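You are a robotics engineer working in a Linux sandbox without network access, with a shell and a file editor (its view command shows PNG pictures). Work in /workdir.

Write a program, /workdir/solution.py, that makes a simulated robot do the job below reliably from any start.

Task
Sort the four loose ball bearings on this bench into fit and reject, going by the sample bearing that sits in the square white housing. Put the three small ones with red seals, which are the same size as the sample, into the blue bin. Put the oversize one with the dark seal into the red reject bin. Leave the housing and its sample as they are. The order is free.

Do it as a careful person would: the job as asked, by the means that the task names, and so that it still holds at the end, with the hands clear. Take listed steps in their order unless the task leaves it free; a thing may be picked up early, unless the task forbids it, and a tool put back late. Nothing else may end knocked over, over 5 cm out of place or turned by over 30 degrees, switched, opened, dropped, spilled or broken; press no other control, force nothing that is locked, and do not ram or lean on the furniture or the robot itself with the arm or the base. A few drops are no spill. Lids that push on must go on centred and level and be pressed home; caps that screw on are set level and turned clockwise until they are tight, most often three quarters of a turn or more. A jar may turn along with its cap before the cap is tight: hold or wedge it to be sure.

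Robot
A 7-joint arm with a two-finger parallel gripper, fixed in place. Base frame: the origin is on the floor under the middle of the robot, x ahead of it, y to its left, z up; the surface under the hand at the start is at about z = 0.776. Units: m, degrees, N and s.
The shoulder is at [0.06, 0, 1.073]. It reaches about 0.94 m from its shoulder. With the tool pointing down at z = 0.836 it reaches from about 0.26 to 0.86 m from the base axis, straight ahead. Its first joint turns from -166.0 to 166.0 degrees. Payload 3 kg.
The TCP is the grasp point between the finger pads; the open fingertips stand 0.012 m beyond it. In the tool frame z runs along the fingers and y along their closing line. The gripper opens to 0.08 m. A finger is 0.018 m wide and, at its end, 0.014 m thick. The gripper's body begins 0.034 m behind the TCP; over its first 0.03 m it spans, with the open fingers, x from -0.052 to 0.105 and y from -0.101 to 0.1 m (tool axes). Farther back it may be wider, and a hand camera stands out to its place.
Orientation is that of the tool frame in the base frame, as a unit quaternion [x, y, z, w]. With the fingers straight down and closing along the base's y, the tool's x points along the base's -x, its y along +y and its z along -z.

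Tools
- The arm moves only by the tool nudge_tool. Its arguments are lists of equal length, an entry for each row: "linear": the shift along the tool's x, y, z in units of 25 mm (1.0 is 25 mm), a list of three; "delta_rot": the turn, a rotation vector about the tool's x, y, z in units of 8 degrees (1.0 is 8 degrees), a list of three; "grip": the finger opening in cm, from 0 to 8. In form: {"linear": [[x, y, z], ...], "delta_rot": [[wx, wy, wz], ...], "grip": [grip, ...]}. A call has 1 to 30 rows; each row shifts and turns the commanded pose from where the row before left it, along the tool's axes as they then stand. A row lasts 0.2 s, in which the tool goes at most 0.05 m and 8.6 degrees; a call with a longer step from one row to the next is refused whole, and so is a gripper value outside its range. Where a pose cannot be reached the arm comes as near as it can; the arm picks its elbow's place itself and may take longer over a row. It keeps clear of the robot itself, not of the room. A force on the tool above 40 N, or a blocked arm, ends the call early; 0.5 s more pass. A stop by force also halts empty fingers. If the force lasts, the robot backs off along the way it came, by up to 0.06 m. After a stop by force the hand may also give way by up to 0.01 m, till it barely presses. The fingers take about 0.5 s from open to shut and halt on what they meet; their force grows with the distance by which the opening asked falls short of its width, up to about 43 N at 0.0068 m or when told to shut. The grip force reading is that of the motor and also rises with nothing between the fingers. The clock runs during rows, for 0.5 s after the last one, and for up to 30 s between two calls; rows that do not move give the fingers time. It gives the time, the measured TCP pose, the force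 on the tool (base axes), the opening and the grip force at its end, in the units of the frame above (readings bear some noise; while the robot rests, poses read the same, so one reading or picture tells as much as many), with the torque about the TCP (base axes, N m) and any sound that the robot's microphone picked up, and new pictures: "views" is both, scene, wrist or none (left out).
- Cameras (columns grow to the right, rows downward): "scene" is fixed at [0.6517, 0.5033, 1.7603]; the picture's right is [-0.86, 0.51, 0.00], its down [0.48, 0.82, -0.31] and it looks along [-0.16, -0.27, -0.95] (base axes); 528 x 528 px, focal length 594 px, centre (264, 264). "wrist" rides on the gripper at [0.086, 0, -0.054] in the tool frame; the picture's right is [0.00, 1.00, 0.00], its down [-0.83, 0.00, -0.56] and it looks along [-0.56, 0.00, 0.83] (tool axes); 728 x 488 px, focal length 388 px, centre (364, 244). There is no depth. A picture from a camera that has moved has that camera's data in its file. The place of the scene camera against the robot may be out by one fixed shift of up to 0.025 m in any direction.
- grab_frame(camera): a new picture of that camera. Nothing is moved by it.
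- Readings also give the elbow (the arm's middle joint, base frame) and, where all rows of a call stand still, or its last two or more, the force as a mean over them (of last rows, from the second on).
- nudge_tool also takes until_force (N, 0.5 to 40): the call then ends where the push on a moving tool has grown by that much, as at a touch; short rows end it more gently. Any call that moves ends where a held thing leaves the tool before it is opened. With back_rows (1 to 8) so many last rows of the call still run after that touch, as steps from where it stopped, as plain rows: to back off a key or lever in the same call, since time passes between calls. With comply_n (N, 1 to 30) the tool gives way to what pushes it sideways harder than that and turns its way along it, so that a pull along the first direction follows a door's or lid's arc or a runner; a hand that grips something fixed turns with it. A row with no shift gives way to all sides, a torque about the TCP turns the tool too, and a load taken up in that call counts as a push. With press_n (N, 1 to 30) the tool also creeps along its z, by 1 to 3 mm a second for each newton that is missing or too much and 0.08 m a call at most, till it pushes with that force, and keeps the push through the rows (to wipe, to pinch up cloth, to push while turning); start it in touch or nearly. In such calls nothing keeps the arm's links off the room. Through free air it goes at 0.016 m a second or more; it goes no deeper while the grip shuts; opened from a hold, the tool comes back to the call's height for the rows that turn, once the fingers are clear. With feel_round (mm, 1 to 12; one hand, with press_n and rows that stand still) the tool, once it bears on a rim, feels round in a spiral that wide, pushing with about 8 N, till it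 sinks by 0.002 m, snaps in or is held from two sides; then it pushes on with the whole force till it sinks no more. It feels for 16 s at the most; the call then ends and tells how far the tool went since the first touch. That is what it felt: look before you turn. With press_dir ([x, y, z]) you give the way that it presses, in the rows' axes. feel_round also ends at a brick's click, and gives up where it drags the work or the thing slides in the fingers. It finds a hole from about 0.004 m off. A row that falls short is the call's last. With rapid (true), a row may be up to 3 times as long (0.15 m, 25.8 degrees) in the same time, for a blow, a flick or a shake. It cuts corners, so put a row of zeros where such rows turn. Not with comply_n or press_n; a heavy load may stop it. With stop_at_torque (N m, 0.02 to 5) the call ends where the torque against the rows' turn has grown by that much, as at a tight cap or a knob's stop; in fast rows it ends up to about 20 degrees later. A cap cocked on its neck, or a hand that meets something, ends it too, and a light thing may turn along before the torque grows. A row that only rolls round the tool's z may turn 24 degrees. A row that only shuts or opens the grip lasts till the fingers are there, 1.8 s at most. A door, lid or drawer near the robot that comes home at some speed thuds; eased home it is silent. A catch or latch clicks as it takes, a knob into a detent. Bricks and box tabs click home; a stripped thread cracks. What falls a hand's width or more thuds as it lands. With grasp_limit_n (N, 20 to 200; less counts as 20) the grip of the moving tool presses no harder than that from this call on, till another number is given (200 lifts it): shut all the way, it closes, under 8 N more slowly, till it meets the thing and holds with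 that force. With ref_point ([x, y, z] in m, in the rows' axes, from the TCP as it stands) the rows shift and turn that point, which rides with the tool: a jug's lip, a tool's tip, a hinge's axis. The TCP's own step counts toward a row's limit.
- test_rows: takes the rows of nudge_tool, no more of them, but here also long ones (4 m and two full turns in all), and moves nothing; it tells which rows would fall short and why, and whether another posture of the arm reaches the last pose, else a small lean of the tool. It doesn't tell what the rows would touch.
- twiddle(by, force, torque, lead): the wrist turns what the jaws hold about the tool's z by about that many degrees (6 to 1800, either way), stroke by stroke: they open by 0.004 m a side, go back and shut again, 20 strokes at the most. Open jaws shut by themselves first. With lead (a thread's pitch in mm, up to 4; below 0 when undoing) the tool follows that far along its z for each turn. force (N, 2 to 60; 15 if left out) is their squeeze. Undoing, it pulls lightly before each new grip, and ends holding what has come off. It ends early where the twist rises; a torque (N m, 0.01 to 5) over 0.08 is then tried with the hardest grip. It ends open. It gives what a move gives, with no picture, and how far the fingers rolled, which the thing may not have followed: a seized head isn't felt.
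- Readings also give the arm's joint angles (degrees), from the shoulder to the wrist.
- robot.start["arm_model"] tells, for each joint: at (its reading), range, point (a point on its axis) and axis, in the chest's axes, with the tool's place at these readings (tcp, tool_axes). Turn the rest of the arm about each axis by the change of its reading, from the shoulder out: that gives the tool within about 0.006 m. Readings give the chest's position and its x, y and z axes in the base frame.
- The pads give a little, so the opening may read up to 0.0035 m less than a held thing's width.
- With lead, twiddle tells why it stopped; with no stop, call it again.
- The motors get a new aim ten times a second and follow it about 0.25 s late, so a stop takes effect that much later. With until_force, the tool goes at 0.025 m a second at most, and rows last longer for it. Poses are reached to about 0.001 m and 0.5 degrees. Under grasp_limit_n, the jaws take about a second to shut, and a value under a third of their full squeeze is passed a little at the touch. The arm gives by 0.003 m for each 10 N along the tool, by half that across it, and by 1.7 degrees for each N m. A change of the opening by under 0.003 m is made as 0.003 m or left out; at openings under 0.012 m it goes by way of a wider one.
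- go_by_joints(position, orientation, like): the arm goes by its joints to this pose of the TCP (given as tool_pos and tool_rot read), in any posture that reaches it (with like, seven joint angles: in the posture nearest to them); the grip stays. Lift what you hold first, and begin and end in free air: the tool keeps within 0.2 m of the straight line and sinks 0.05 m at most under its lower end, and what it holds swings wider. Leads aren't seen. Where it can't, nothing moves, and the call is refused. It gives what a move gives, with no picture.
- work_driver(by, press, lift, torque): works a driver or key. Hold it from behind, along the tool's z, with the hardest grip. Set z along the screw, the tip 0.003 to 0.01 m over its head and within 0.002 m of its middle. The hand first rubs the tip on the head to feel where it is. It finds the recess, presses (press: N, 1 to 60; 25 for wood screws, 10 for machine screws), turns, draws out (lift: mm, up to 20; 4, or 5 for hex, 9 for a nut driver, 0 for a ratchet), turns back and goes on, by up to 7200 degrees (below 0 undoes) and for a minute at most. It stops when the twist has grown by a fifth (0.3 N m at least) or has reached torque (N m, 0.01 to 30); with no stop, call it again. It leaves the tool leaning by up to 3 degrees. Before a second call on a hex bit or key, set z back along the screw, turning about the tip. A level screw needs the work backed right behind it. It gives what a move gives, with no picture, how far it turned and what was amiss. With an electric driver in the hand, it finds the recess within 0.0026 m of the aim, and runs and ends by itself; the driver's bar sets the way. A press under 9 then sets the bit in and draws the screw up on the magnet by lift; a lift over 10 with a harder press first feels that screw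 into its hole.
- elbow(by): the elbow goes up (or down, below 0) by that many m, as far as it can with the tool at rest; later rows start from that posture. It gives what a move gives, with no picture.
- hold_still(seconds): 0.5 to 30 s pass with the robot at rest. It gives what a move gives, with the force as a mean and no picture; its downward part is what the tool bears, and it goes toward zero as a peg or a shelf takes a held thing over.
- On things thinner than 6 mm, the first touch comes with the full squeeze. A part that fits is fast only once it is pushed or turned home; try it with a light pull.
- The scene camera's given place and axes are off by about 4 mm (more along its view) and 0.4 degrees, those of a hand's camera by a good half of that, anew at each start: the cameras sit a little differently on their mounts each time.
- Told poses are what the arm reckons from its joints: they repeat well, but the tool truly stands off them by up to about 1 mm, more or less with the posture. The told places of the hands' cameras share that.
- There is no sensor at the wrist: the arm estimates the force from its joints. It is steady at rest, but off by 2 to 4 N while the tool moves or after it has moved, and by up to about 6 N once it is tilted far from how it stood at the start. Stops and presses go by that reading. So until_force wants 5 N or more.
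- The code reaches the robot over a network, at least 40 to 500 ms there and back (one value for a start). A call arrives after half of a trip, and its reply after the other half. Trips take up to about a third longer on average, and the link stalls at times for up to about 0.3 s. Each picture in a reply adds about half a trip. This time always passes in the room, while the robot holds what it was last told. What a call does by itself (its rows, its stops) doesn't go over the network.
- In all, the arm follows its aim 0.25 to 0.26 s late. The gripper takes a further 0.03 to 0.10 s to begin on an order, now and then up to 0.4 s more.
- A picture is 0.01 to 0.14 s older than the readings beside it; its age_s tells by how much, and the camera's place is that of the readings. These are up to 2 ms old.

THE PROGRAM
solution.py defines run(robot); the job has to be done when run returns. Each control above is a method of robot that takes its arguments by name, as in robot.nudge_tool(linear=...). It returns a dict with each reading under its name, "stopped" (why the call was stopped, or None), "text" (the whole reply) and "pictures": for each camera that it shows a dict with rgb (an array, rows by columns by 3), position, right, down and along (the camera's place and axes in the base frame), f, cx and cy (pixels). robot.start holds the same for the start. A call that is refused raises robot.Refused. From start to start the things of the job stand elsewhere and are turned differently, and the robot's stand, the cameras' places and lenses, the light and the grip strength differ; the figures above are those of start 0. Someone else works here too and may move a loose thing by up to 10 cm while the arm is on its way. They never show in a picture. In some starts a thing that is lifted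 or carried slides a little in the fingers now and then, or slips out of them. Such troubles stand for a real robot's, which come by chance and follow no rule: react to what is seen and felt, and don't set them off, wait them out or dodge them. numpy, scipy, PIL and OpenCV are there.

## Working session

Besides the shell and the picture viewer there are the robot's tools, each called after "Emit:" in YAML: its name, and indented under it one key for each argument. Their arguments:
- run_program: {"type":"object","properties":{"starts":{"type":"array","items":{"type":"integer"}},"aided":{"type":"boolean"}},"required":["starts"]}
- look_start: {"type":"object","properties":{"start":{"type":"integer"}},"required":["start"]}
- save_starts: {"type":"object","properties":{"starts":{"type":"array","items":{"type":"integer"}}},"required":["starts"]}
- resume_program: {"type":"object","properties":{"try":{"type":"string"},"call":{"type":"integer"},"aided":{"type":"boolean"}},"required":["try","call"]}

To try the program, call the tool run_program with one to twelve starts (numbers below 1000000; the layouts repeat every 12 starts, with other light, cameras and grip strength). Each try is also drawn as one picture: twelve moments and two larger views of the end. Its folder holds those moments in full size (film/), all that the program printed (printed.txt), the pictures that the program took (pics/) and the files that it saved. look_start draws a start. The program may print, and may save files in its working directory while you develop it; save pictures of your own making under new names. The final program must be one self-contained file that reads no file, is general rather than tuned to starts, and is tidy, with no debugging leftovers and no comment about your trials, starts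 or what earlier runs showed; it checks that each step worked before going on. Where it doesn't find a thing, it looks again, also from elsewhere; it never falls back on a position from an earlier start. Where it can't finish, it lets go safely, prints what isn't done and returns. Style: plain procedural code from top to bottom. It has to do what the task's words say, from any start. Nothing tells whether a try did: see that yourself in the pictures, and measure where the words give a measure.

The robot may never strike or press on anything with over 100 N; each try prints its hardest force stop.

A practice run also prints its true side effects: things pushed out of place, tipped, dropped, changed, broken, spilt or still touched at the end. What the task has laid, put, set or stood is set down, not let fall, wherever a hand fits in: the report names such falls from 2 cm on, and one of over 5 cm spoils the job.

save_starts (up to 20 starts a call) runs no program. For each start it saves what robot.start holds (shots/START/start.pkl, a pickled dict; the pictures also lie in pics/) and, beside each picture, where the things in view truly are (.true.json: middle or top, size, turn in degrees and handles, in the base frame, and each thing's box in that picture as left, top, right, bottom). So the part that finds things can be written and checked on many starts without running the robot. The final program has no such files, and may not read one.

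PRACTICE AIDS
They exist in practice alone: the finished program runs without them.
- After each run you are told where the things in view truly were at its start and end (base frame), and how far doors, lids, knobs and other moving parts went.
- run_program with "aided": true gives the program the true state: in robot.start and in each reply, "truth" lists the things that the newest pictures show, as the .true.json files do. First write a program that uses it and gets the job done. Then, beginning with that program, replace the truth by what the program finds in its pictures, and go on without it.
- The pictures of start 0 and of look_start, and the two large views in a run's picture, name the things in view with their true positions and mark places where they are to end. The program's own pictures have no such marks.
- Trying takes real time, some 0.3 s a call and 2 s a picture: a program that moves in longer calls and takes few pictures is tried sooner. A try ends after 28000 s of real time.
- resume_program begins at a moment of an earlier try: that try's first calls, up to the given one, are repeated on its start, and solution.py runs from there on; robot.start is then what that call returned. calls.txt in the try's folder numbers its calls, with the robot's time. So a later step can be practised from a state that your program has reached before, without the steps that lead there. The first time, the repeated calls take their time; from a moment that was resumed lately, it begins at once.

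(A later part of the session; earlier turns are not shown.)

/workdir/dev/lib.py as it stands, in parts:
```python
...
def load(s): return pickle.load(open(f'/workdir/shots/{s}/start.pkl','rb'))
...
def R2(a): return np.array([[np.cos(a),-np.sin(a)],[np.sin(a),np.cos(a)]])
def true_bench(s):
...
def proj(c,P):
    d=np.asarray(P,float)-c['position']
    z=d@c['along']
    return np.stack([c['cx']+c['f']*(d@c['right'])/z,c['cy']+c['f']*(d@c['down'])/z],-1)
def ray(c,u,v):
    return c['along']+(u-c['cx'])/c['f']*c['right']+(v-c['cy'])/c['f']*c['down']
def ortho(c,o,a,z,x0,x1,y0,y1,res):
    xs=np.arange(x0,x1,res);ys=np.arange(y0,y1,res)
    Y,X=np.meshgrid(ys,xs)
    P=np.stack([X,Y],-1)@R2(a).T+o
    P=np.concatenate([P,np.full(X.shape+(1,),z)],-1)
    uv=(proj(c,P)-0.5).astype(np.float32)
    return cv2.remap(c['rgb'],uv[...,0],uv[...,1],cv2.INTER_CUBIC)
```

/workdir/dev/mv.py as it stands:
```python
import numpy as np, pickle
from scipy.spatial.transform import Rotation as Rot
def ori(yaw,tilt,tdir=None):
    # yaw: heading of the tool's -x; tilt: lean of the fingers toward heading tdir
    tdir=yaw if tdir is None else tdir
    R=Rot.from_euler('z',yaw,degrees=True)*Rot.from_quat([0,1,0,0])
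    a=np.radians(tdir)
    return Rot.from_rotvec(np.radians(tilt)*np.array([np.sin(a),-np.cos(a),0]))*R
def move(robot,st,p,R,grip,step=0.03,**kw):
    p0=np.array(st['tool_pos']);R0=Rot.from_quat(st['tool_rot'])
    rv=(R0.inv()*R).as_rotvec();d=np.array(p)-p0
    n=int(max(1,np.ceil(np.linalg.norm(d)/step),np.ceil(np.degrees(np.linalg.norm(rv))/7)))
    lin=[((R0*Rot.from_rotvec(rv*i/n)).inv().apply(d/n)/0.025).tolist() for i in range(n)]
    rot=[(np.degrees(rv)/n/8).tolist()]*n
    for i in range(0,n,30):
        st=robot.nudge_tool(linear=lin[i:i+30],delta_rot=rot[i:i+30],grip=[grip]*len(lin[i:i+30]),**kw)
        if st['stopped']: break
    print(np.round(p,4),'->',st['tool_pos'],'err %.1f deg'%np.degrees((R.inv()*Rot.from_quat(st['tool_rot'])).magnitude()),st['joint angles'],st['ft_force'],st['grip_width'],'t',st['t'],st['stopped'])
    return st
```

View /tmp/o.png

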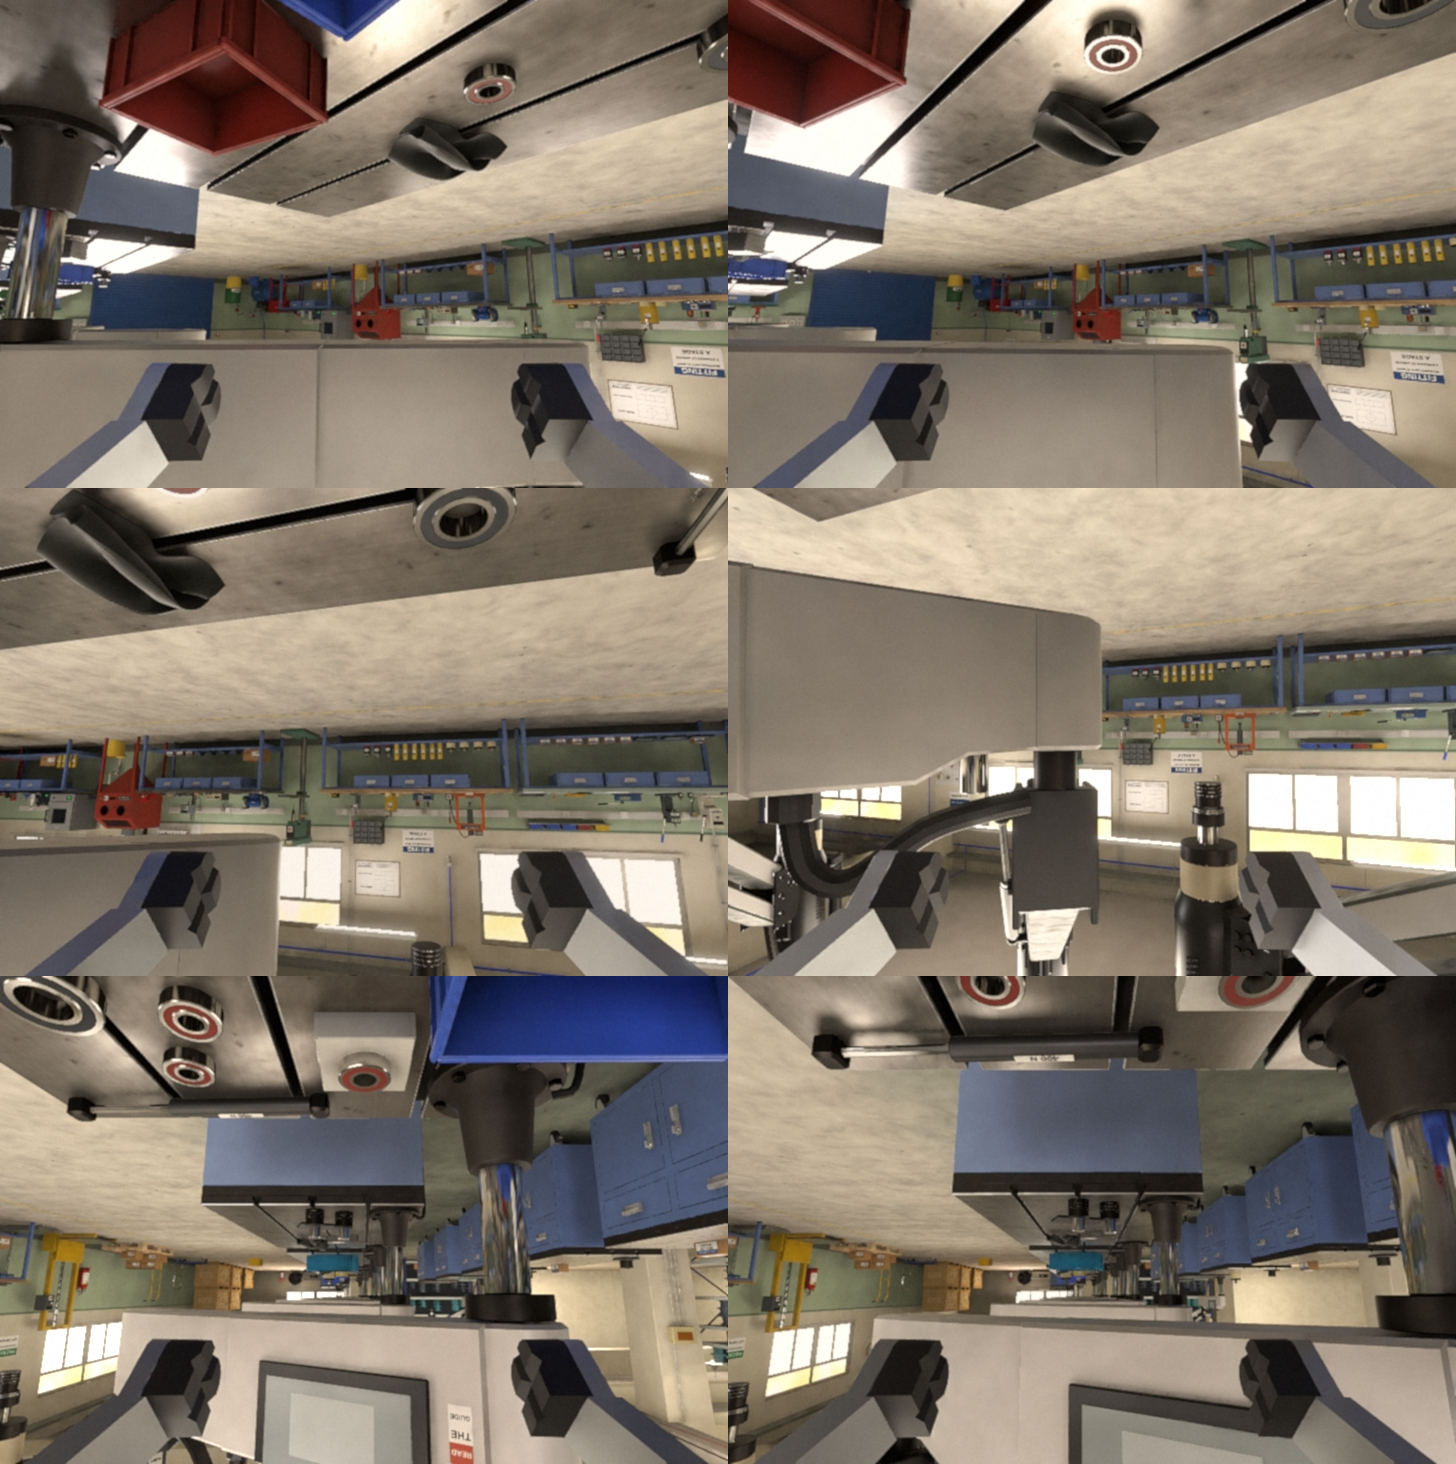

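```bash
cd /workdir/dev; cat > a3.py <<'E'
from lib import *
P=pickle.load(open('../runs/002_start0/side.pkl','rb'))
piv=np.array([0.415,-0.23]);e=np.array([0.818,0.159])-piv;L=np.linalg.norm(e);e/=L;n=np.array([-e[1],e[0]])
print(L,np.degrees(np.arctan2(e[1],e[0])))
def line(c,u,v,piv=piv,e=e,n=n):
    r=ray(c,u,v);p=c['position']
    return np.array([(p[:2]-piv)@e,(p[:2]-piv)@n,p[2]]),np.array([r[:2]@e,r[:2]@n,r[2]])
def at(c,u,v,nn,**k):
    p,r=line(c,u,v,**k);return np.round(p+r*(nn-p[1])/r[1],4)
for nn in (0.04,0.05,0.06):
    print('n',nn)
    print(' seam bottom',at(P[0]['wrist'],319,347,nn),at(P[1]['wrist'],917-728,350,nn),at(P[3]['wrist'],752-728,563-488,nn))
    print(' seam2 bottom',at(P[1]['wrist'],1154-728,353,nn),at(P[3]['wrist'],1036-728,611-488,nn),at(P[2]['wrist'],208,843-488,nn))
    print(' top',at(P[3]['wrist'],1036-728,748-488,nn),at(P[3]['wrist'],915-728,780-488,nn),at(P[3]['wrist'],750-728,793-488,nn))
for s,u,v in ((2,400,891-488),(3,1100-728,837-488),(4,300,1433-976),(7,1100-728,416),(10,250,1413-976)):
    o,a=true_bench(s);c=load(s)['pictures']['wrist']
    kw=dict(piv=o+R2(a)@[-0.135,-0.66],e=R2(a)@e,n=R2(a)@n)
    print(s,[at(c,u,v,nn,**kw)[1:].tolist() for nn in (0.04,0.05,0.06)])
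ims=[]
for s in (4,6,1):
    o,a=true_bench(s);c=load(s)['pictures']['scene']
    ims.append(ortho(c,o+R2(a)@[-0.135,-0.66],a+np.radians(44-90),1.178,-0.2,0.2,-0.1,0.8,0.001))
out=np.vstack(ims).copy()
for k in range(3):
    for y in (-50,50): cv2.line(out,(0,k*400+200+y),(900,k*400+200+y),(255,255,0))
    for x in (100,660): cv2.circle(out,(x,k*400+200),50,(255,255,0))
Image.fromarray(out).resize((675,900)).save('/tmp/o.png')
E
python3 a3.py
```

```text
0.5601160594019778 43.98730128658657
n 0.04
 seam bottom [0.3263 0.04   1.0272] [0.3251 0.04   1.0262] [0.3302 0.04   1.0229]
 seam2 bottom [0.5267 0.04   1.0272] [0.5279 0.04   1.0278] [0.5399 0.04   1.026 ]
 top [0.5276 0.04   1.1498] [0.4302 0.04   1.1732] [0.3304 0.04   1.1768]
n 0.05
 seam bottom [0.3274 0.05   1.0265] [0.3295 0.05   1.0254] [0.333  0.05   1.0265]
 seam2 bottom [0.5251 0.05   1.0264] [0.5247 0.05   1.0312] [0.5382 0.05   1.0251]
 top [0.5245 0.05   1.1496] [0.43   0.05   1.1723] [0.3332 0.05   1.1758]
n 0.06
 seam bottom [0.3286 0.06   1.0258] [0.3338 0.06   1.0246] [0.3359 0.06   1.0301]
 seam2 bottom [0.5236 0.06   1.0255] [0.5216 0.06   1.0347] [0.5364 0.06   1.0242]
 top [0.5213 0.06   1.1493] [0.4298 0.06   1.1713] [0.336  0.06   1.1747]
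2 [[0.04, 1.0195], [0.05, 1.0262], [0.06, 1.0328]]
3 [[0.04, 1.0187], [0.05, 1.0273], [0.06, 1.0359]]
4 [[0.04, 1.0195], [0.05, 1.0246], [0.06, 1.0297]]
7 [[0.04, 1.021], [0.05, 1.0272], [0.06, 1.0334]]
10 [[0.04, 1.0233], [0.05, 1.0288], [0.06, 1.0344]]
```

View /tmp/o.png

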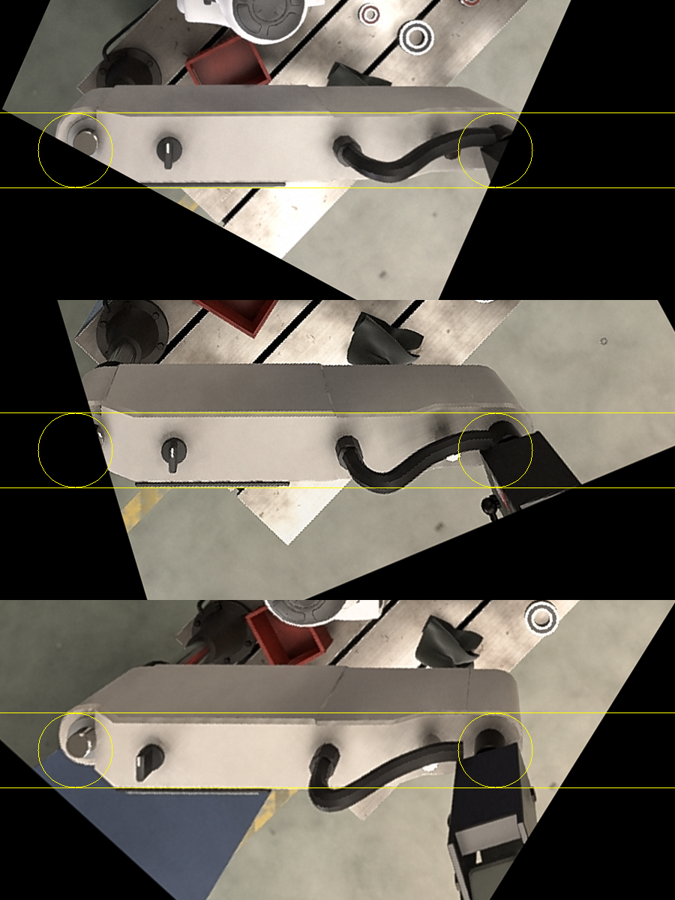

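```bash
cd /workdir/dev; cat > kin.py <<'E'
import numpy as np
from scipy.spatial.transform import Rotation as Rot
DH=[(0,0.333,0),(0,0,-90),(0,0.316,90),(0.0825,0,90),(-0.0825,0.384,-90),(0,0,90),(0.088,0,90)]
def frames(q):
    q=np.radians([q[0],q[1],q[2],-q[3],q[4],180-q[5],q[6]])
    T=np.eye(4);T[:3,3]=[0.06,0,0.74];out=[]
    for (a,d,al),t in zip(DH,q):
        al=np.radians(al);ca,sa,c,s=np.cos(al),np.sin(al),np.cos(t),np.sin(t)
        T=T@np.array([[c,-s,0,a],[s*ca,c*ca,-sa,-sa*d],[s*sa,c*sa,ca,ca*d],[0,0,0,1]]);out.append(T)
    out.append(T@np.array([[-1,0,0,0],[0,-1,0,0],[0,0,1,0.207],[0,0,0,1]]))
    return out
if __name__=='__main__':
    from lib import *
    for s in (0,1,8,13,19):
        d=load(s);F=frames(d['arm_model']['at'])
        print(np.round(F[-1][:3,3]-d['tool_pos'],4),np.round((Rot.from_matrix(F[-1][:3,:3]).inv()*Rot.from_quat(d['tool_rot'])).as_rotvec(degrees=True),2),np.round(F[3][:3,3]-d['elbow'],4))
    for q in ([3.3, 20.9, 20.6, 107.0, 50.0, 46.7, -101.8],[-65.7, -42.2, 99.2, 121.0, -4.5, 46.0, 87.3],[-77.5, -34.8, 107.3, 123.0, -11.4, 17.6, 66.4]):
        F=frames(q);print([np.round(f[:3,3],4).tolist() for f in F[3:]],np.round(F[4][:3,1],2))
E
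python3 kin.py
python3 - <<'E'
from lib import *
im=Image.new('RGB',(1500,1000))
for i,(s,b) in enumerate(((11,(190,40,340,190)),(2,(10,80,160,230)),(10,(160,120,310,270)),(8,(290,50,440,200)),(0,(200,60,360,220)),(3,(340,110,490,260)))):
    im.paste(Image.fromarray(load(s)['pictures']['scene']['rgb']).crop(b).resize((500,500),Image.BICUBIC),((i%3)*500,(i//3)*500))
im.resize((1200,800)).save('/tmp/o.png')
E
```

```text
[-0.0001 -0.      0.0002] [ 0.01  0.02 -0.06] [0.0002 0.0004 0.0003]
[-0.0001  0.0002  0.    ] [-0.06 -0.02  0.01] [-0.0003 -0.0006  0.0005]
[-0.0001  0.0001  0.0003] [-0.04 -0.04  0.06] [0.0004 0.0005 0.0002]
[ 0.     -0.0002  0.    ] [ 0.03 -0.02  0.04] [ 0.0002 -0.0001 -0.0004]
[ 0.      0.0001 -0.0001] [ 0.04  0.01 -0.04] [-0.0005 -0.0004 -0.0002]
[[0.2429, 0.0396, 1.3407], [0.5647, 0.1961, 1.1788], [0.5647, 0.1961, 1.1788], [0.6508, 0.1833, 1.1659], [0.6506, 0.3294, 1.0192]] [0.21 0.69 0.69]
[[0.0429, 0.2359, 1.2982], [0.3942, 0.3492, 1.1642], [0.3942, 0.3492, 1.1642], [0.4595, 0.4081, 1.1664], [0.5602, 0.3019, 1.02]] [-0.46  0.54 -0.71]
[[0.0935, 0.2128, 1.3185], [0.4335, 0.2981, 1.1413], [0.4335, 0.2981, 1.1413], [0.4781, 0.37, 1.1656], [0.6196, 0.3315, 1.0194]] [-0.53  0.55 -0.65]
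```

View /tmp/o.png

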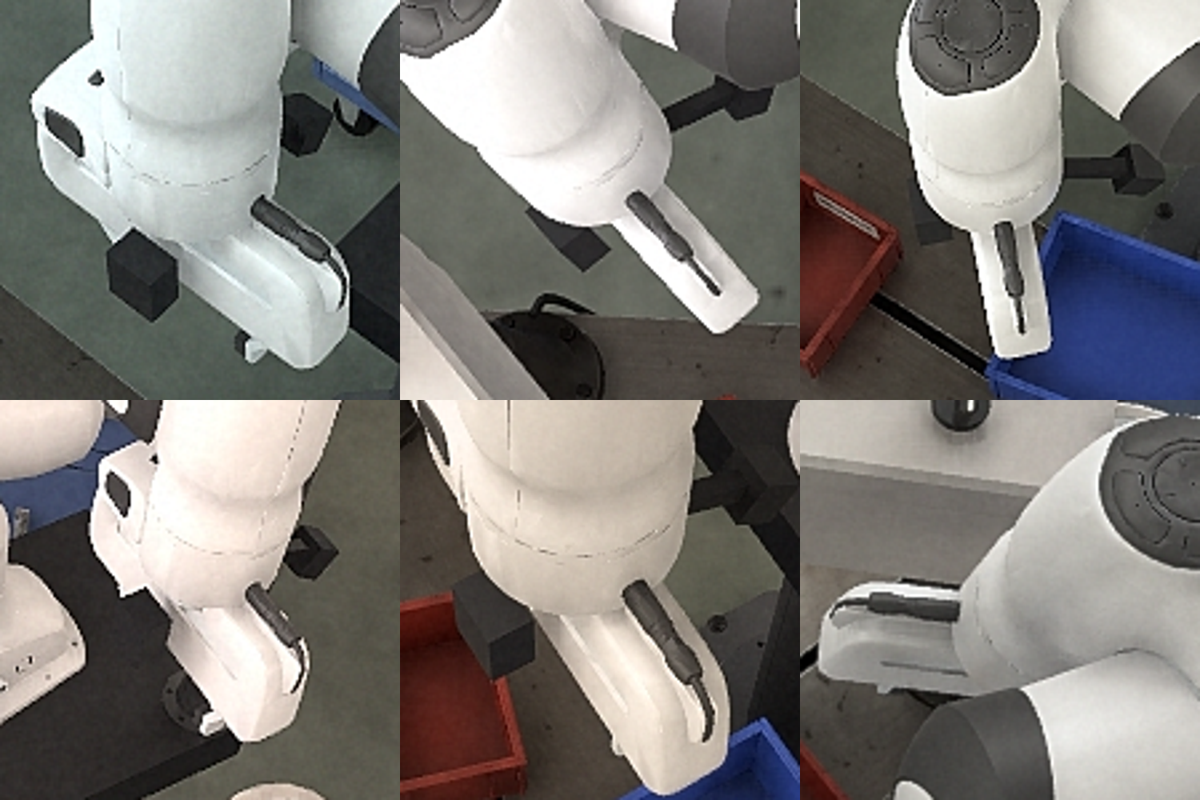

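```bash
cd /workdir/dev; cat > a4.py <<'E'
from kin import *
from mv import ori
def jac(q):
    F=frames(q);p=F[-1][:3,3];sg=[1,1,1,-1,1,-1,1]
    return np.array([np.r_[np.cross(f[:3,2]*s,p-f[:3,3]),f[:3,2]*s] for f,s in zip(F,sg)]).T,F[-1]
def follow(q,q1):
    q=np.array(q,float);T0=frames(q)[-1];T1=frames(q1)[-1]
    R0=Rot.from_matrix(T0[:3,:3]);rv=(R0.inv()*Rot.from_matrix(T1[:3,:3])).as_rotvec()
    for s in np.linspace(0,1,40)[1:]:
        p=T0[:3,3]*(1-s)+T1[:3,3]*s;R=R0*Rot.from_rotvec(rv*s)
        for k in range(3):
            J,T=jac(q);e=np.r_[p-T[:3,3],(R*Rot.from_matrix(T[:3,:3]).inv()).as_rotvec()]
            q+=np.degrees(np.linalg.pinv(J)@e)
    return q
Q=[[26.0, -17.0, 1.0, 129.4, 0.3, 67.6, 26.9],[-36.6, -42.9, 81.1, 140.4, -3.8, 46.0, 91.1],[-65.7, -42.2, 99.2, 121.0, -4.5, 46.0, 87.3],[-77.5, -34.8, 107.3, 123.0, -11.4, 17.6, 66.4],[-39.9, -38.7, 69.5, 129.8, -14.4, 30.8, 67.2],[-37.5, -50.2, 68.8, 123.8, -4.0, 73.0, 85.1],[-18.3, -11.1, 43.4, 131.0, 9.3, 57.4, 19.5],[-4.2, -0.2, 17.9, 132.1, 58.8, 53.3, -115.6],[3.3, 20.9, 20.6, 107.0, 50.0, 46.7, -101.8],[8.8, -8.7, 17.4, 131.6, 3.1, 56.2, 24.5]]
if __name__=='__main__':
  for a,b in zip(Q,Q[1:]): print(np.round(follow(a,b),1),b)
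E
python3 a4.py; cd ..; cat dev/mv.py > solution.py; cat >> solution.py <<'E'
def run(robot):
    st=robot.start;pics=[]
    c=st['pictures']['scene']
    st=move(robot,st,(0.47,0.21,1.35),ori(30,30),8)
    p=c['position']+0.36*c['along']
    v=c['along'];z=np.array([0.85,0.53,0]);z=z-v*(z@v);z/=np.linalg.norm(z)
    x=v;R=Rot.from_matrix(np.c_[x,np.cross(z,x),z])
    for roll,g in ((0,8),(90,8),(180,8),(180,4)):
        st=move(robot,st,p+0.05*z,R*Rot.from_euler('z',-roll,degrees=True),g,views='both')
        f=robot.grab_frame(camera='scene')
        pics.append((st['tool_pos'],st['tool_rot'],st['joint angles'],f['pictures']['scene'],st['pictures']['wrist']))
    pickle.dump(pics,open('side.pkl','wb'))
E
```

```text
[ 15.3  -6.   32.9 136.8 -48.4  62.7 123.2] [-36.6, -42.9, 81.1, 140.4, -3.8, 46.0, 91.1]
[-65.7 -42.2  99.2 121.   -4.5  46.   87.3] [-65.7, -42.2, 99.2, 121.0, -4.5, 46.0, 87.3]
[-77.7 -34.5 107.5 123.  -12.3  17.7  67.1] [-77.5, -34.8, 107.3, 123.0, -11.4, 17.6, 66.4]
[-40.3 -39.3  69.7 129.9 -13.1  30.6  66.3] [-39.9, -38.7, 69.5, 129.8, -14.4, 30.8, 67.2]
[-37.5 -50.3  68.8 123.8  -3.9  73.   85. ] [-37.5, -50.2, 68.8, 123.8, -4.0, 73.0, 85.1]
[-19.2 -11.3  44.3 131.    9.6  57.4  19.3] [-18.3, -11.1, 43.4, 131.0, 9.3, 57.4, 19.5]
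[  -5.8   -0.2   19.5  132.1   58.8   53.3 -115.6] [-4.2, -0.2, 17.9, 132.1, 58.8, 53.3, -115.6]
[   3.4   20.9   20.5  107.    50.    46.7 -101.8] [3.3, 20.9, 20.6, 107.0, 50.0, 46.7, -101.8]
[  8.7  -8.7  17.5 131.6   3.1  56.2  24.5] [8.8, -8.7, 17.4, 131.6, 3.1, 56.2, 24.5]
```

Emit:
run_program:
  starts: [0]

```text
start 0: the program ran to its end; ended at 17 s after 9 calls; force stops 0; side effects: none; picture: runs/003_start0/film.png
truly, at the start (base frame, m): small ball bearing middle [0.692, 0.186, 0.783], turned -5.0 degrees; parts bin middle [0.407, 0.274, 0.81], turned -89.0 degrees; large ball bearing middle [0.779, 0.362, 0.784], turned -32.0 degrees; reject bin middle [0.494, 0.055, 0.806], turned -17.0 degrees; small ball bearing middle [0.718, 0.457, 0.783], turned 158.0 degrees; small ball bearing middle [0.685, 0.386, 0.783], turned -173.0 degrees; second bench front tapping arm housing middle [0.609, -0.042, 1.095], turned to 0.0 degrees (shut -110.0, open 110.0); second bench rear tapping arm power switch middle [0.514, 0.549, 1.19], turned to 0.0 degrees (shut 0.0, open 90.0); first housing bearing middle [0.55, 0.43, 0.805], slid to 0.0 (shut 0.0, open 0.012); bearing housing middle [0.55, 0.43, 0.788], turned 0.0 degrees
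truly, at the end (base frame, m): small ball bearing middle [0.692, 0.186, 0.783], turned -5.0 degrees; large ball bearing middle [0.779, 0.362, 0.784], turned -32.0 degrees; small ball bearing middle [0.718, 0.457, 0.783], turned 158.0 degrees; small ball bearing middle [0.685, 0.386, 0.783], turned -173.0 degrees; second bench rear tapping arm power switch middle [0.514, 0.549, 1.19], turned to 0.0 degrees (shut 0.0, open 90.0); second bench rear tapping arm gas spring middle [0.956, 0.581, 1.379], slid to -0.0 (shut -0.12, open 0.12); second bench rear tapping arm housing middle [0.646, 0.629, 1.095], turned to 0.0 degrees (shut -110.0, open 110.0); second bench front tapping arm elbow middle [0.823, 0.156, 1.24], turned to -0.0 degrees (shut -77.0, open 223.0); second bench rear tapping arm gas spring rod middle [0.901, 0.667, 1.281], turned to -0.0 degrees (shut -80.0, open 80.0); second bench rear tapping arm upper bar middle [1.029, 0.571, 1.424], turned to -0.0 degrees (shut -59.0, open 16.0); second bench rear tapping arm lower bar middle [1.031, 0.569, 1.328], turned to -0.0 degrees (shut 11.0, open -54.0)
truly, parts that move: second bench front tapping arm housing turns from -110 (shut) to 110 (open) degrees: 0 at the start, 0 to 0 on the way, 0 at the end; second bench rear tapping arm power switch turns from 0 (shut) to 90 (open) degrees: 0 at the start, 0 to 0 on the way, 0 at the end; first housing bearing slides from 0 (shut) to 12 (open) mm: 0 at the start, 0 to 0 on the way, 0 at the end; second bench rear tapping arm gas spring slides from -120 (shut) to 120 (open) mm: -0 at the start, -0 to -0 on the way, -0 at the end; second bench rear tapping arm housing turns from -110 (shut) to 110 (open) degrees: 0 at the start, 0 to 0 on the way, 0 at the end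; second bench rear tapping arm gas spring rod turns from -80 (shut) to 80 (open) degrees: -0 at the start, -0 to -0 on the way, -0 at the end; second bench rear tapping arm upper bar turns from -59 (shut) to 16 (open) degrees: -0 at the start, -0 to -0 on the way, -0 at the end; second bench rear tapping arm lower bar turns from 11 (shut) to -54 (open) degrees: -0 at the start, -0 to -0 on the way, -0 at the end
[0.47 0.21 1.35] -> [0.4702, 0.2106, 1.3508] err 0.1 deg [31.0, -32.2, -3.1, 119.2, -0.5, 63.0, -2.0] [0.0, -0.6, 1.2] 0.08 t 2.3 None
[0.6372 0.4316 1.4043] -> [0.6373, 0.4307, 1.4033] err 0.4 deg [24.4, 4.2, 9.7, 96.1, -38.8, 7.4, 30.4] [-2.0, 0.1, 0.9] 0.08 t 5.3 None
[0.6372 0.4316 1.4043] -> [0.6371, 0.4315, 1.4049] err 0.4 deg [18.0, 4.5, 16.2, 95.6, -41.8, 7.2, -57.5] [-0.7, 0.8, 1.0] 0.08 t 9.4 None
[0.6372 0.4316 1.4043] -> [0.6373, 0.4317, 1.4047] err 0.2 deg [10.8, 4.8, 23.7, 95.5, -42.4, 7.5, -147.3] [0.3, 0.3, 1.5] 0.08 t 13.5 None
[0.6372 0.4316 1.4043] -> [0.6372, 0.4321, 1.404] err 0.3 deg [10.9, 4.8, 23.6, 95.6, -42.7, 7.4, -146.8] [-0.4, 0.8, 1.6] 0.04 t 15.8 None
```

```bash
cd /workdir/dev; cat > a5.py <<'E'
from lib import *
from scipy.spatial.transform import Rotation as Rot
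P=pickle.load(open('../runs/003_start0/side.pkl','rb'))
ims=[]
for k,ax in ((0,1),(1,0),(2,1)):
    p,q,j,c,w=P[k];R=Rot.from_quat(q).as_matrix()
    res=0.0005
    a=np.arange(-0.13,0.13,res);z=np.arange(-0.31,0.03,res)
    A,Z=np.meshgrid(a,z)
    X=np.array(p)+A[...,None]*R[:,ax]+Z[...,None]*R[:,2]
    uv=(proj(c,X)-0.5).astype(np.float32)
    im=cv2.remap(c['rgb'],uv[...,0],uv[...,1],cv2.INTER_CUBIC).copy()
    ov=im.copy()
    for t in np.arange(-0.12,0.13,0.02):
        u=int(round((t+0.13)/res));cv2.line(ov,(u,0),(u,680),(255,255,0));cv2.putText(im,'%d'%round(t*1000),(u-10,675),0,0.35,(255,0,0))
    for t in np.arange(-0.3,0.03,0.02):
        u=int(round((t+0.31)/res));cv2.line(ov,(0,u),(520,u),(255,255,0));cv2.putText(im,'%d'%round(t*1000),(0,u),0,0.35,(255,0,0))
    ims.append(cv2.addWeighted(im,0.75,ov,0.25,0))
    print(R.T@(c['position']-p))
Image.fromarray(np.hstack(ims)).save('/tmp/o.png')
E
python3 a5.py
```

```text
[-0.36083438  0.00141617 -0.05218874]
[ 0.00187072 -0.35962669 -0.04840149]
[ 0.3596537   0.00052486 -0.04933785]
```

View /tmp/o.png

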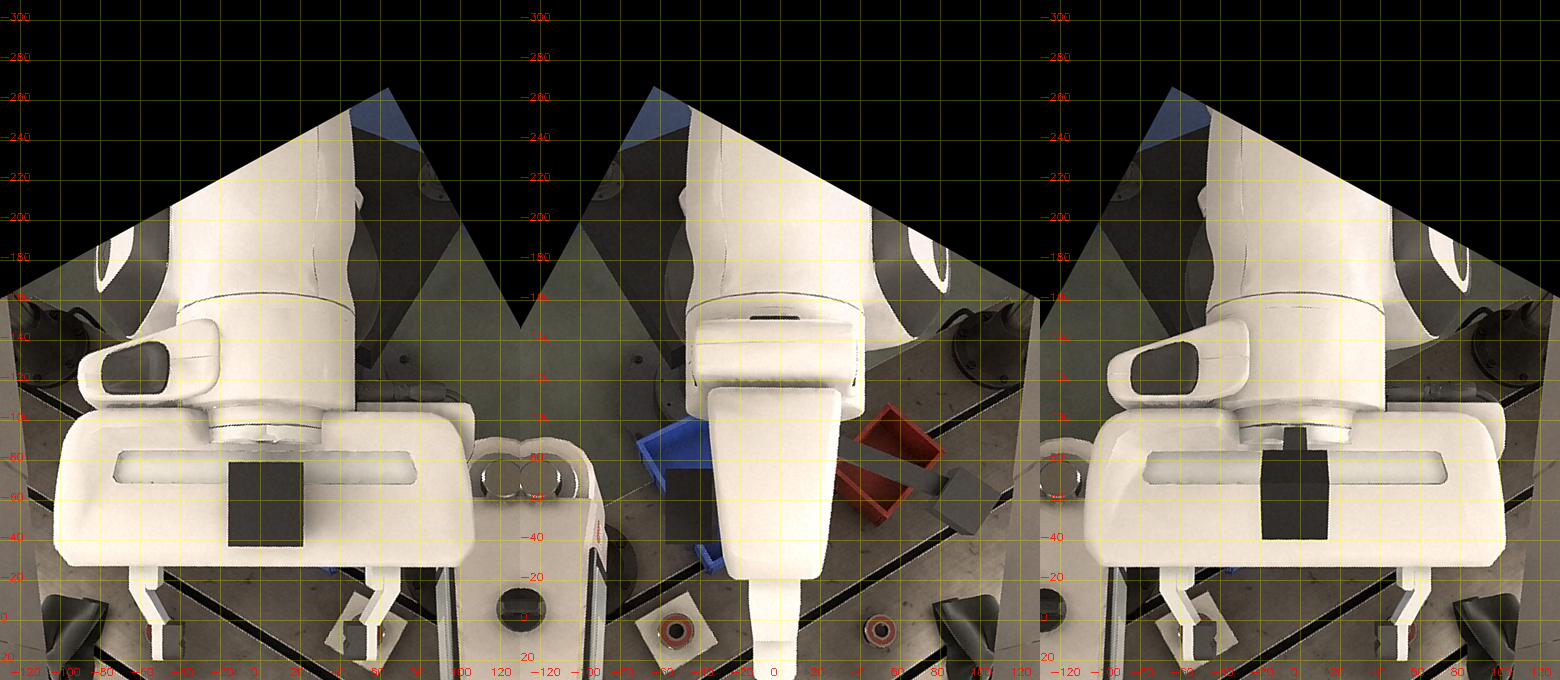

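```bash
cd /workdir; cat dev/mv.py > solution.py; cat >> solution.py <<'E'
def tr(st,key):
    print('   ',[(t['name'][:7],t['centre'],t.get('tilt'),t.get('foot_top_z')) for t in st['truth'] if key in t['name']])
def run(robot):
    st=robot.start;pics=[]
    def go(p,R,g,**k):
        nonlocal st
        st=move(robot,st,p,R,g,**k)
        if st['pictures']: pics.append((st['tool_pos'],st['tool_rot'],st['pictures'],st['truth']))
    def grip(g):
        nonlocal st
        st=robot.nudge_tool(linear=[[0,0,0]],delta_rot=[[0,0,0]],grip=[g]);print('grip',st['grip_width'],st['finger_force'],st['ft_force'],st['tool_pos'],st['t'])
    R=ori(20,0)
    go((0.685,0.386,0.86),R,6.5,views='wrist')
    go((0.685,0.386,0.793),R,6.5,views='wrist',until_force=6)
    grip(0)
    go((0.685,0.386,0.88),R,0,views='wrist');tr(st,'small')
    R=ori(1,0)
    go((0.407,0.274,0.88),R,0,views='both')
    go((0.407,0.274,0.80),R,0,views='wrist',until_force=6);tr(st,'small');print(st['text'])
    p=np.array(st['tool_pos'])
    grip(6)
    go(p+[0,0,0.08],R,6,views='wrist');tr(st,'small');tr(st,'bin')
    go((0.37,0.274,1.0),ori(0,-30),6,views='wrist')
    R=ori(25,10);y=R.apply([0,1,0])
    b=np.array([0.779,0.362,0.795])+0.0255*y
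    go((0.68,0.36,0.88),R,3.6)
    go(b+[0,0,0.06],R,3.6,views='wrist')
    go(b,R,3.6,views='wrist',until_force=6)
    grip(0)
    go(b+[0,0,0.08],R,0,views='wrist');tr(st,'large')
    st=robot.hold_still(seconds=1);print(st['text'])
    R=ori(-17,10);y=R.apply([0,1,0])
    b=np.array([0.494,0.055,0.875])+0.012*y
    go((0.6,0.22,0.89),R,0)
    go(b,R,0,views='both');tr(st,'large')
    go(b-[0,0,0.08],R,0,views='wrist',until_force=6);tr(st,'large');print(st['text'])
    grip(2.8)
    go(b,R,2.8,views='wrist');tr(st,'large');tr(st,'bin')
    go((0.46,0.12,0.98),ori(0,-20),8,views='wrist')
    go((0.46,0.2,1.1),ori(0,0),8,views='wrist')
    import kin0
E
sed -i '$d' solution.py; cat >> solution.py <<'E'
    pickle.dump(pics,open('side.pkl','wb'))
    s0=robot.start
    st=robot.go_by_joints(position=s0['tool_pos'],orientation=s0['tool_rot'],like=s0['joint angles']);print(st['text'])
    st=robot.go_by_joints(position=s0['tool_pos'],orientation=s0['tool_rot'],like=[-5,-19.5,30,129,10,69,19]);print(st['text'])
E
```

```text
(no output)
```

Emit:
run_program:
  starts: [0]
  aided: true

```text
start 0: the program ran to its end; ended at 55 s after 24 calls; force stops 0; side effects: none; picture: runs/004_start0/film.png
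truly, at the start (base frame, m): small ball bearing middle [0.692, 0.186, 0.783], turned -5.0 degrees; parts bin middle [0.407, 0.274, 0.81], turned -89.0 degrees; large ball bearing middle [0.779, 0.362, 0.784], turned -32.0 degrees; reject bin middle [0.494, 0.055, 0.806], turned -17.0 degrees; small ball bearing middle [0.718, 0.457, 0.783], turned 158.0 degrees; small ball bearing middle [0.685, 0.386, 0.783], turned -173.0 degrees; second bench front tapping arm housing middle [0.609, -0.042, 1.095], turned to 0.0 degrees (shut -110.0, open 110.0); second bench rear tapping arm power switch middle [0.514, 0.549, 1.19], turned to 0.0 degrees (shut 0.0, open 90.0); first housing bearing middle [0.55, 0.43, 0.805], slid to 0.0 (shut 0.0, open 0.012); bearing housing middle [0.55, 0.43, 0.788], turned 0.0 degrees
truly, at the end (base frame, m): small ball bearing middle [0.692, 0.186, 0.783], turned -5.0 degrees; parts bin middle [0.41, 0.275, 0.81], turned -90.0 degrees; large ball bearing middle [0.586, 0.188, 0.784], turned -78.0 degrees; reject bin middle [0.495, 0.056, 0.806], turned -17.0 degrees; small ball bearing middle [0.718, 0.457, 0.783], turned 158.0 degrees; small ball bearing middle [0.408, 0.275, 0.786], turned 168.0 degrees; second bench front tapping arm housing middle [0.609, -0.042, 1.095], turned to 0.0 degrees (shut -110.0, open 110.0); second bench rear tapping arm power switch middle [0.514, 0.549, 1.19], turned to 0.0 degrees (shut 0.0, open 90.0); first housing bearing middle [0.55, 0.43, 0.805], slid to 0.0 (shut 0.0, open 0.012); bearing housing middle [0.55, 0.43, 0.788], turned 0.0 degrees
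truly, parts that move: second bench front tapping arm housing turns from -110 (shut) to 110 (open) degrees: 0 at the start, 0 to 0 on the way, 0 at the end; second bench rear tapping arm power switch turns from 0 (shut) to 90 (open) degrees: 0 at the start, 0 to 0 on the way, 0 at the end; first housing bearing slides from 0 (shut) to 12 (open) mm: 0 at the start, 0 to 0 on the way, 0 at the end; second bench rear tapping arm housing turns from -110 (shut) to 110 (open) degrees: 0 at the start, 0 to 0 on the way, 0 at the end
0.4975 0.0665 0.875 ] -> [0.4973, 0.0668, 0.8752] err 0.4 deg [30.9, 2.4, -22.8, 154.2, -13.1, 14.6, 37.9] [0.1, 0.1, 0.2] 0.0 t 40.9 None
    [('large b', [0.586, 0.188, 0.784], 0, [0.776, 0.793])]
[0.4975 0.0665 0.795 ] -> [0.4976, 0.0661, 0.8045] err 0.3 deg [25.5, 16.4, -15.7, 152.6, -4.5, 2.7, 32.0] [-0.9, 0.6, 1.4] 0.0 t 45.2 stopped in row 3: the force on the tool changed by as much as was asked; the commanded pose now lies on the row's line, as far along as the tool got
    [('large b', [0.586, 0.188, 0.784], 0, [0.776, 0.793])]
t: 45.2
tool_pos: [0.4976, 0.0661, 0.8045]
tool_rot: [0.145, 0.986, -0.013, 0.086]
ft_force: [-0.9, 0.6, 1.4]
wrist_torque: [0.12, -0.14, 0.08]
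grip_width: 0.0
finger_force: 33.7
joint angles: [25.5, 16.4, -15.7, 152.6, -4.5, 2.7, 32.0]
elbow: [0.2189, 0.0509, 1.3538]
joints allow a turn about the tool's z of: [140.0, -290.0]
chest position: [-0.0, -0.0, 1.0728]
chest axes: [[1.0, 0.0, 0.0], [0.0, 1.0, 0.0], [0.0, 0.0, 1.0]]
stopped in row 3: the force on the tool changed by as much as was asked; the commanded pose now lies on the row's line, as far along as the tool got
grip 0.028 0.0 [-0.9, 0.9, 0.6] [0.4977, 0.0661, 0.8045] 46.6
[0.4975 0.0665 0.875 ] -> [0.4978, 0.0664, 0.8752] err 0.4 deg [31.3, 2.5, -23.1, 153.8, -12.9, 15.5, 37.6] [1.5, -0.2, 0.6] 0.028 t 48.0 None
    [('large b', [0.586, 0.188, 0.784], 0, [0.776, 0.793])]
    [('parts b', [0.41, 0.275, 0.81], 0, [0.776, 0.844]), ('reject ', [0.495, 0.056, 0.806], 0, [0.776, 0.836])]
[0.46 0.12 0.98] -> [0.4598, 0.1195, 0.9803] err 0.3 deg [34.0, -4.6, -19.3, 135.5, 3.9, 68.1, 12.7] [1.2, 0.3, 0.2] 0.08 t 49.9 None
[0.46 0.2  1.1 ] -> [0.4605, 0.2007, 1.1001] err 0.2 deg [36.6, -18.8, -9.2, 134.1, -3.2, 64.4, 29.4] [-0.2, -0.7, -0.5] 0.08 t 51.9 None
t: 53.4
tool_pos: [0.4701, 0.2102, 1.1224]
tool_rot: [0.002, 1.0, 0.001, -0.001]
ft_force: [-1.2, -2.1, 1.5]
wrist_torque: [0.14, -0.25, -0.14]
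grip_width: 0.08
finger_force: 0.0
joint angles: [26.3, -16.9, 0.7, 129.3, 0.4, 67.7, 27.0]
elbow: [0.048, -0.0049, 1.399]
chest position: [-0.0, -0.0, 1.0728]
chest axes: [[1.0, 0.0, 0.0], [0.0, 1.0, 0.0], [0.0, 0.0, 1.0]]
t: 55.3
tool_pos: [0.4699, 0.2099, 1.1226]
tool_rot: [0.0, 1.0, 0.0, 0.0]
ft_force: [-0.3, -0.3, 1.3]
wrist_torque: [0.06, 0.03, -0.07]
grip_width: 0.08
finger_force: 0.4
joint angles: [-4.2, -19.6, 28.2, 129.2, 9.8, 68.4, 19.1]
elbow: [0.026, 0.042, 1.395]
chest position: [-0.0, 0.0001, 1.0728]
chest axes: [[1.0, 0.0, 0.0], [0.0, 1.0, 0.0], [0.0, 0.0, 1.0]]
```

```bash
cd /workdir/runs/004_start0; grep -v -E '^(chest|elbow|joints allow|tool_rot|t:|joint angles)' printed.txt | head -42 | cut -c1-330; cd /workdir/dev; cat > a2.py <<'E'
from lib import *
P=pickle.load(open('../runs/004_start0/side.pkl','rb'))
im=Image.new('RGB',(728*3,488*3))
for i,k in enumerate([0,1,2,4,6,7,8,9,13]):
    im.paste(Image.fromarray(P[k][2]['wrist']['rgb']),((i%3)*728,(i//3)*488))
im.resize((1560,1046)).save('/tmp/o.png')
E
python3 a2.py
```

```text
[0.685 0.386 0.86 ] -> [0.6849, 0.3864, 0.8603] err 0.2 deg [28.6, 47.3, 4.1, 78.8, -3.7, 54.1, 13.8] [0.3, -0.4, 1.2] 0.065 t 3.3 None
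[0.685 0.386 0.793] -> [0.6851, 0.3858, 0.7931] err 0.2 deg [28.7, 54.1, 3.9, 77.4, -4.1, 48.8, 13.5] [1.0, -1.5, 0.4] 0.065 t 7.0 None
grip 0.045 43.1 [0.8, -1.5, 0.4] [0.6851, 0.3858, 0.7932] 8.8
[0.685 0.386 0.88 ] -> [0.685, 0.3858, 0.8792] err 0.2 deg [28.4, 45.5, 4.4, 79.2, -3.8, 55.3, 13.4] [0.3, 0.7, -1.0] 0.045 t 10.2 None
    [('small b', [0.692, 0.186, 0.783], 0, [0.776, 0.79]), ('small b', [0.718, 0.457, 0.783], 0, [0.776, 0.79]), ('small b', [0.685, 0.387, 0.869], 0, [0.862, 0.876])]
[0.407 0.274 0.88 ] -> [0.4058, 0.2746, 0.8794] err 0.2 deg [33.4, 2.8, 5.0, 148.7, -0.8, 28.4, 38.2] [0.8, -0.2, 0.0] 0.045 t 13.1 None
[0.407 0.274 0.8  ] -> [0.4082, 0.2749, 0.8099] err 0.4 deg [34.1, 14.9, 3.6, 147.6, -4.0, 17.3, 40.4] [-1.3, 0.0, 11.6] 0.045 t 17.6 stopped in row 3: the force on the tool changed by as much as was asked; the commanded pose now lies on the row's line, as far along as the tool got
    [('small b', [0.692, 0.186, 0.783], 0, [0.776, 0.79]), ('small b', [0.718, 0.457, 0.783], 0, [0.776, 0.79]), ('small b', [0.408, 0.275, 0.8], 0, [0.792, 0.807])]
tool_pos: [0.4082, 0.2749, 0.8099]
ft_force: [-1.3, 0.0, 11.6]
wrist_torque: [-0.7, -0.1, -0.1]
grip_width: 0.045
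finger_force: 43.0
stopped in row 3: the force on the tool changed by as much as was asked; the commanded pose now lies on the row's line, as far along as the tool got
grip 0.0598 0.1 [-0.5, -0.1, 1.5] [0.4077, 0.2744, 0.8099] 19.2
[0.4082 0.2749 0.8899] -> [0.408, 0.275, 0.8908] err 0.2 deg [32.8, 1.3, 5.5, 148.4, -0.5, 30.2, 37.8] [-0.3, -0.2, 0.0] 0.0598 t 20.6 None
    [('small b', [0.692, 0.186, 0.783], 0, [0.776, 0.79]), ('small b', [0.718, 0.457, 0.783], 0, [0.776, 0.79]), ('small b', [0.408, 0.275, 0.786], 0, [0.779, 0.793])]
    [('parts b', [0.41, 0.275, 0.81], 0, [0.776, 0.844]), ('reject ', [0.494, 0.055, 0.806], 0, [0.776, 0.836])]
[0.37  0.274 1.   ] -> [0.3704, 0.2742, 1.0002] err 0.2 deg [30.6, -3.0, 3.5, 131.4, 16.8, 77.7, 26.4] [1.1, -0.8, 0.4] 0.0598 t 22.8 None
[0.68 0.36 0.88] -> [0.6803, 0.3583, 0.8773] err 0.5 deg [28.8, 38.1, 1.5, 95.3, -2.9, 37.2, 7.3] [0.3, -0.1, 0.4] 0.0358 t 26.1 None
[0.7682 0.3851 0.855 ] -> [0.7687, 0.3848, 0.8555] err 0.3 deg [27.6, 57.9, 1.6, 63.1, -2.5, 48.8, 5.0] [-0.6, -0.8, 1.4] 0.0358 t 27.8 None
[0.7682 0.3851 0.795 ] -> [0.7672, 0.3852, 0.794] err 0.2 deg [27.7, 64.5, 1.5, 60.4, -2.8, 45.2, 5.0] [0.3, 0.8, 0.5] 0.0358 t 31.1 None
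grip 0.0186 42.8 [0.5, -0.2, 1.1] [0.7676, 0.3846, 0.7944] 32.5
[0.7682 0.3851 0.875 ] -> [0.7685, 0.3852, 0.8747] err 0.1 deg [27.5, 56.4, 1.9, 63.0, -2.7, 50.8, 4.8] [0.6, 0.3, -3.4] 0.0186 t 34.0 None
    [('large b', [0.78, 0.362, 0.864], 0, [0.856, 0.873])]
tool_pos: [0.7686, 0.3853, 0.8747]
ft_force: [0.7, 0.3, -3.5]
mean force: [0.74, 0.3, -3.52]
wrist_torque: [0.18, 0.12, -0.05]
grip_width: 0.0186
finger_force: 43.1
[0.6  0.22 0.89] -> [0.5993, 0.2204, 0.89] err 0.4 deg [38.1, 18.9, -15.0, 126.2, -4.0, 27.9, 44.9] [-0.1, -0.6, -0.1] 0.0 t 38.7 stopped in row 8: the held thing left the tool; the commanded pose is now the measured one
[0.4975 0.0665 0.875 ] -> [0.4973, 0.0668, 0.8752] err 0.4 deg [30.9, 2.4, -22.8, 154.2, -13.1, 14.6, 37.9] [0.1, 0.1, 0.2] 0.0 t 40.9 None
    [('large b', [0.586, 0.188, 0.784], 0, [0.776, 0.793])]
[0.4975 0.0665 0.795 ] -> [0.4976, 0.0661, 0.8045] err 0.3 deg [25.5, 16.4, -15.7, 152.6, -4.5, 2.7, 32.0] [-0.9, 0.6, 1.4] 0.0 t 45.2 stopped in row 3: the force on the tool changed by as much as was asked; the commanded pose now lies on the row's line, as far along as the tool got
    [('large b', [0.586, 0.188, 0.784], 0, [0.776, 0.793])]
tool_pos: [0.4976, 0.0661, 0.8045]
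ft_force: [-0.9, 0.6, 1.4]
wrist_torque: [0.12, -0.14, 0.08]
grip_width: 0.0
finger_force: 33.7
stopped in row 3: the force on the tool changed by as much as was asked; the commanded pose now lies on the row's line, as far along as the tool got
```

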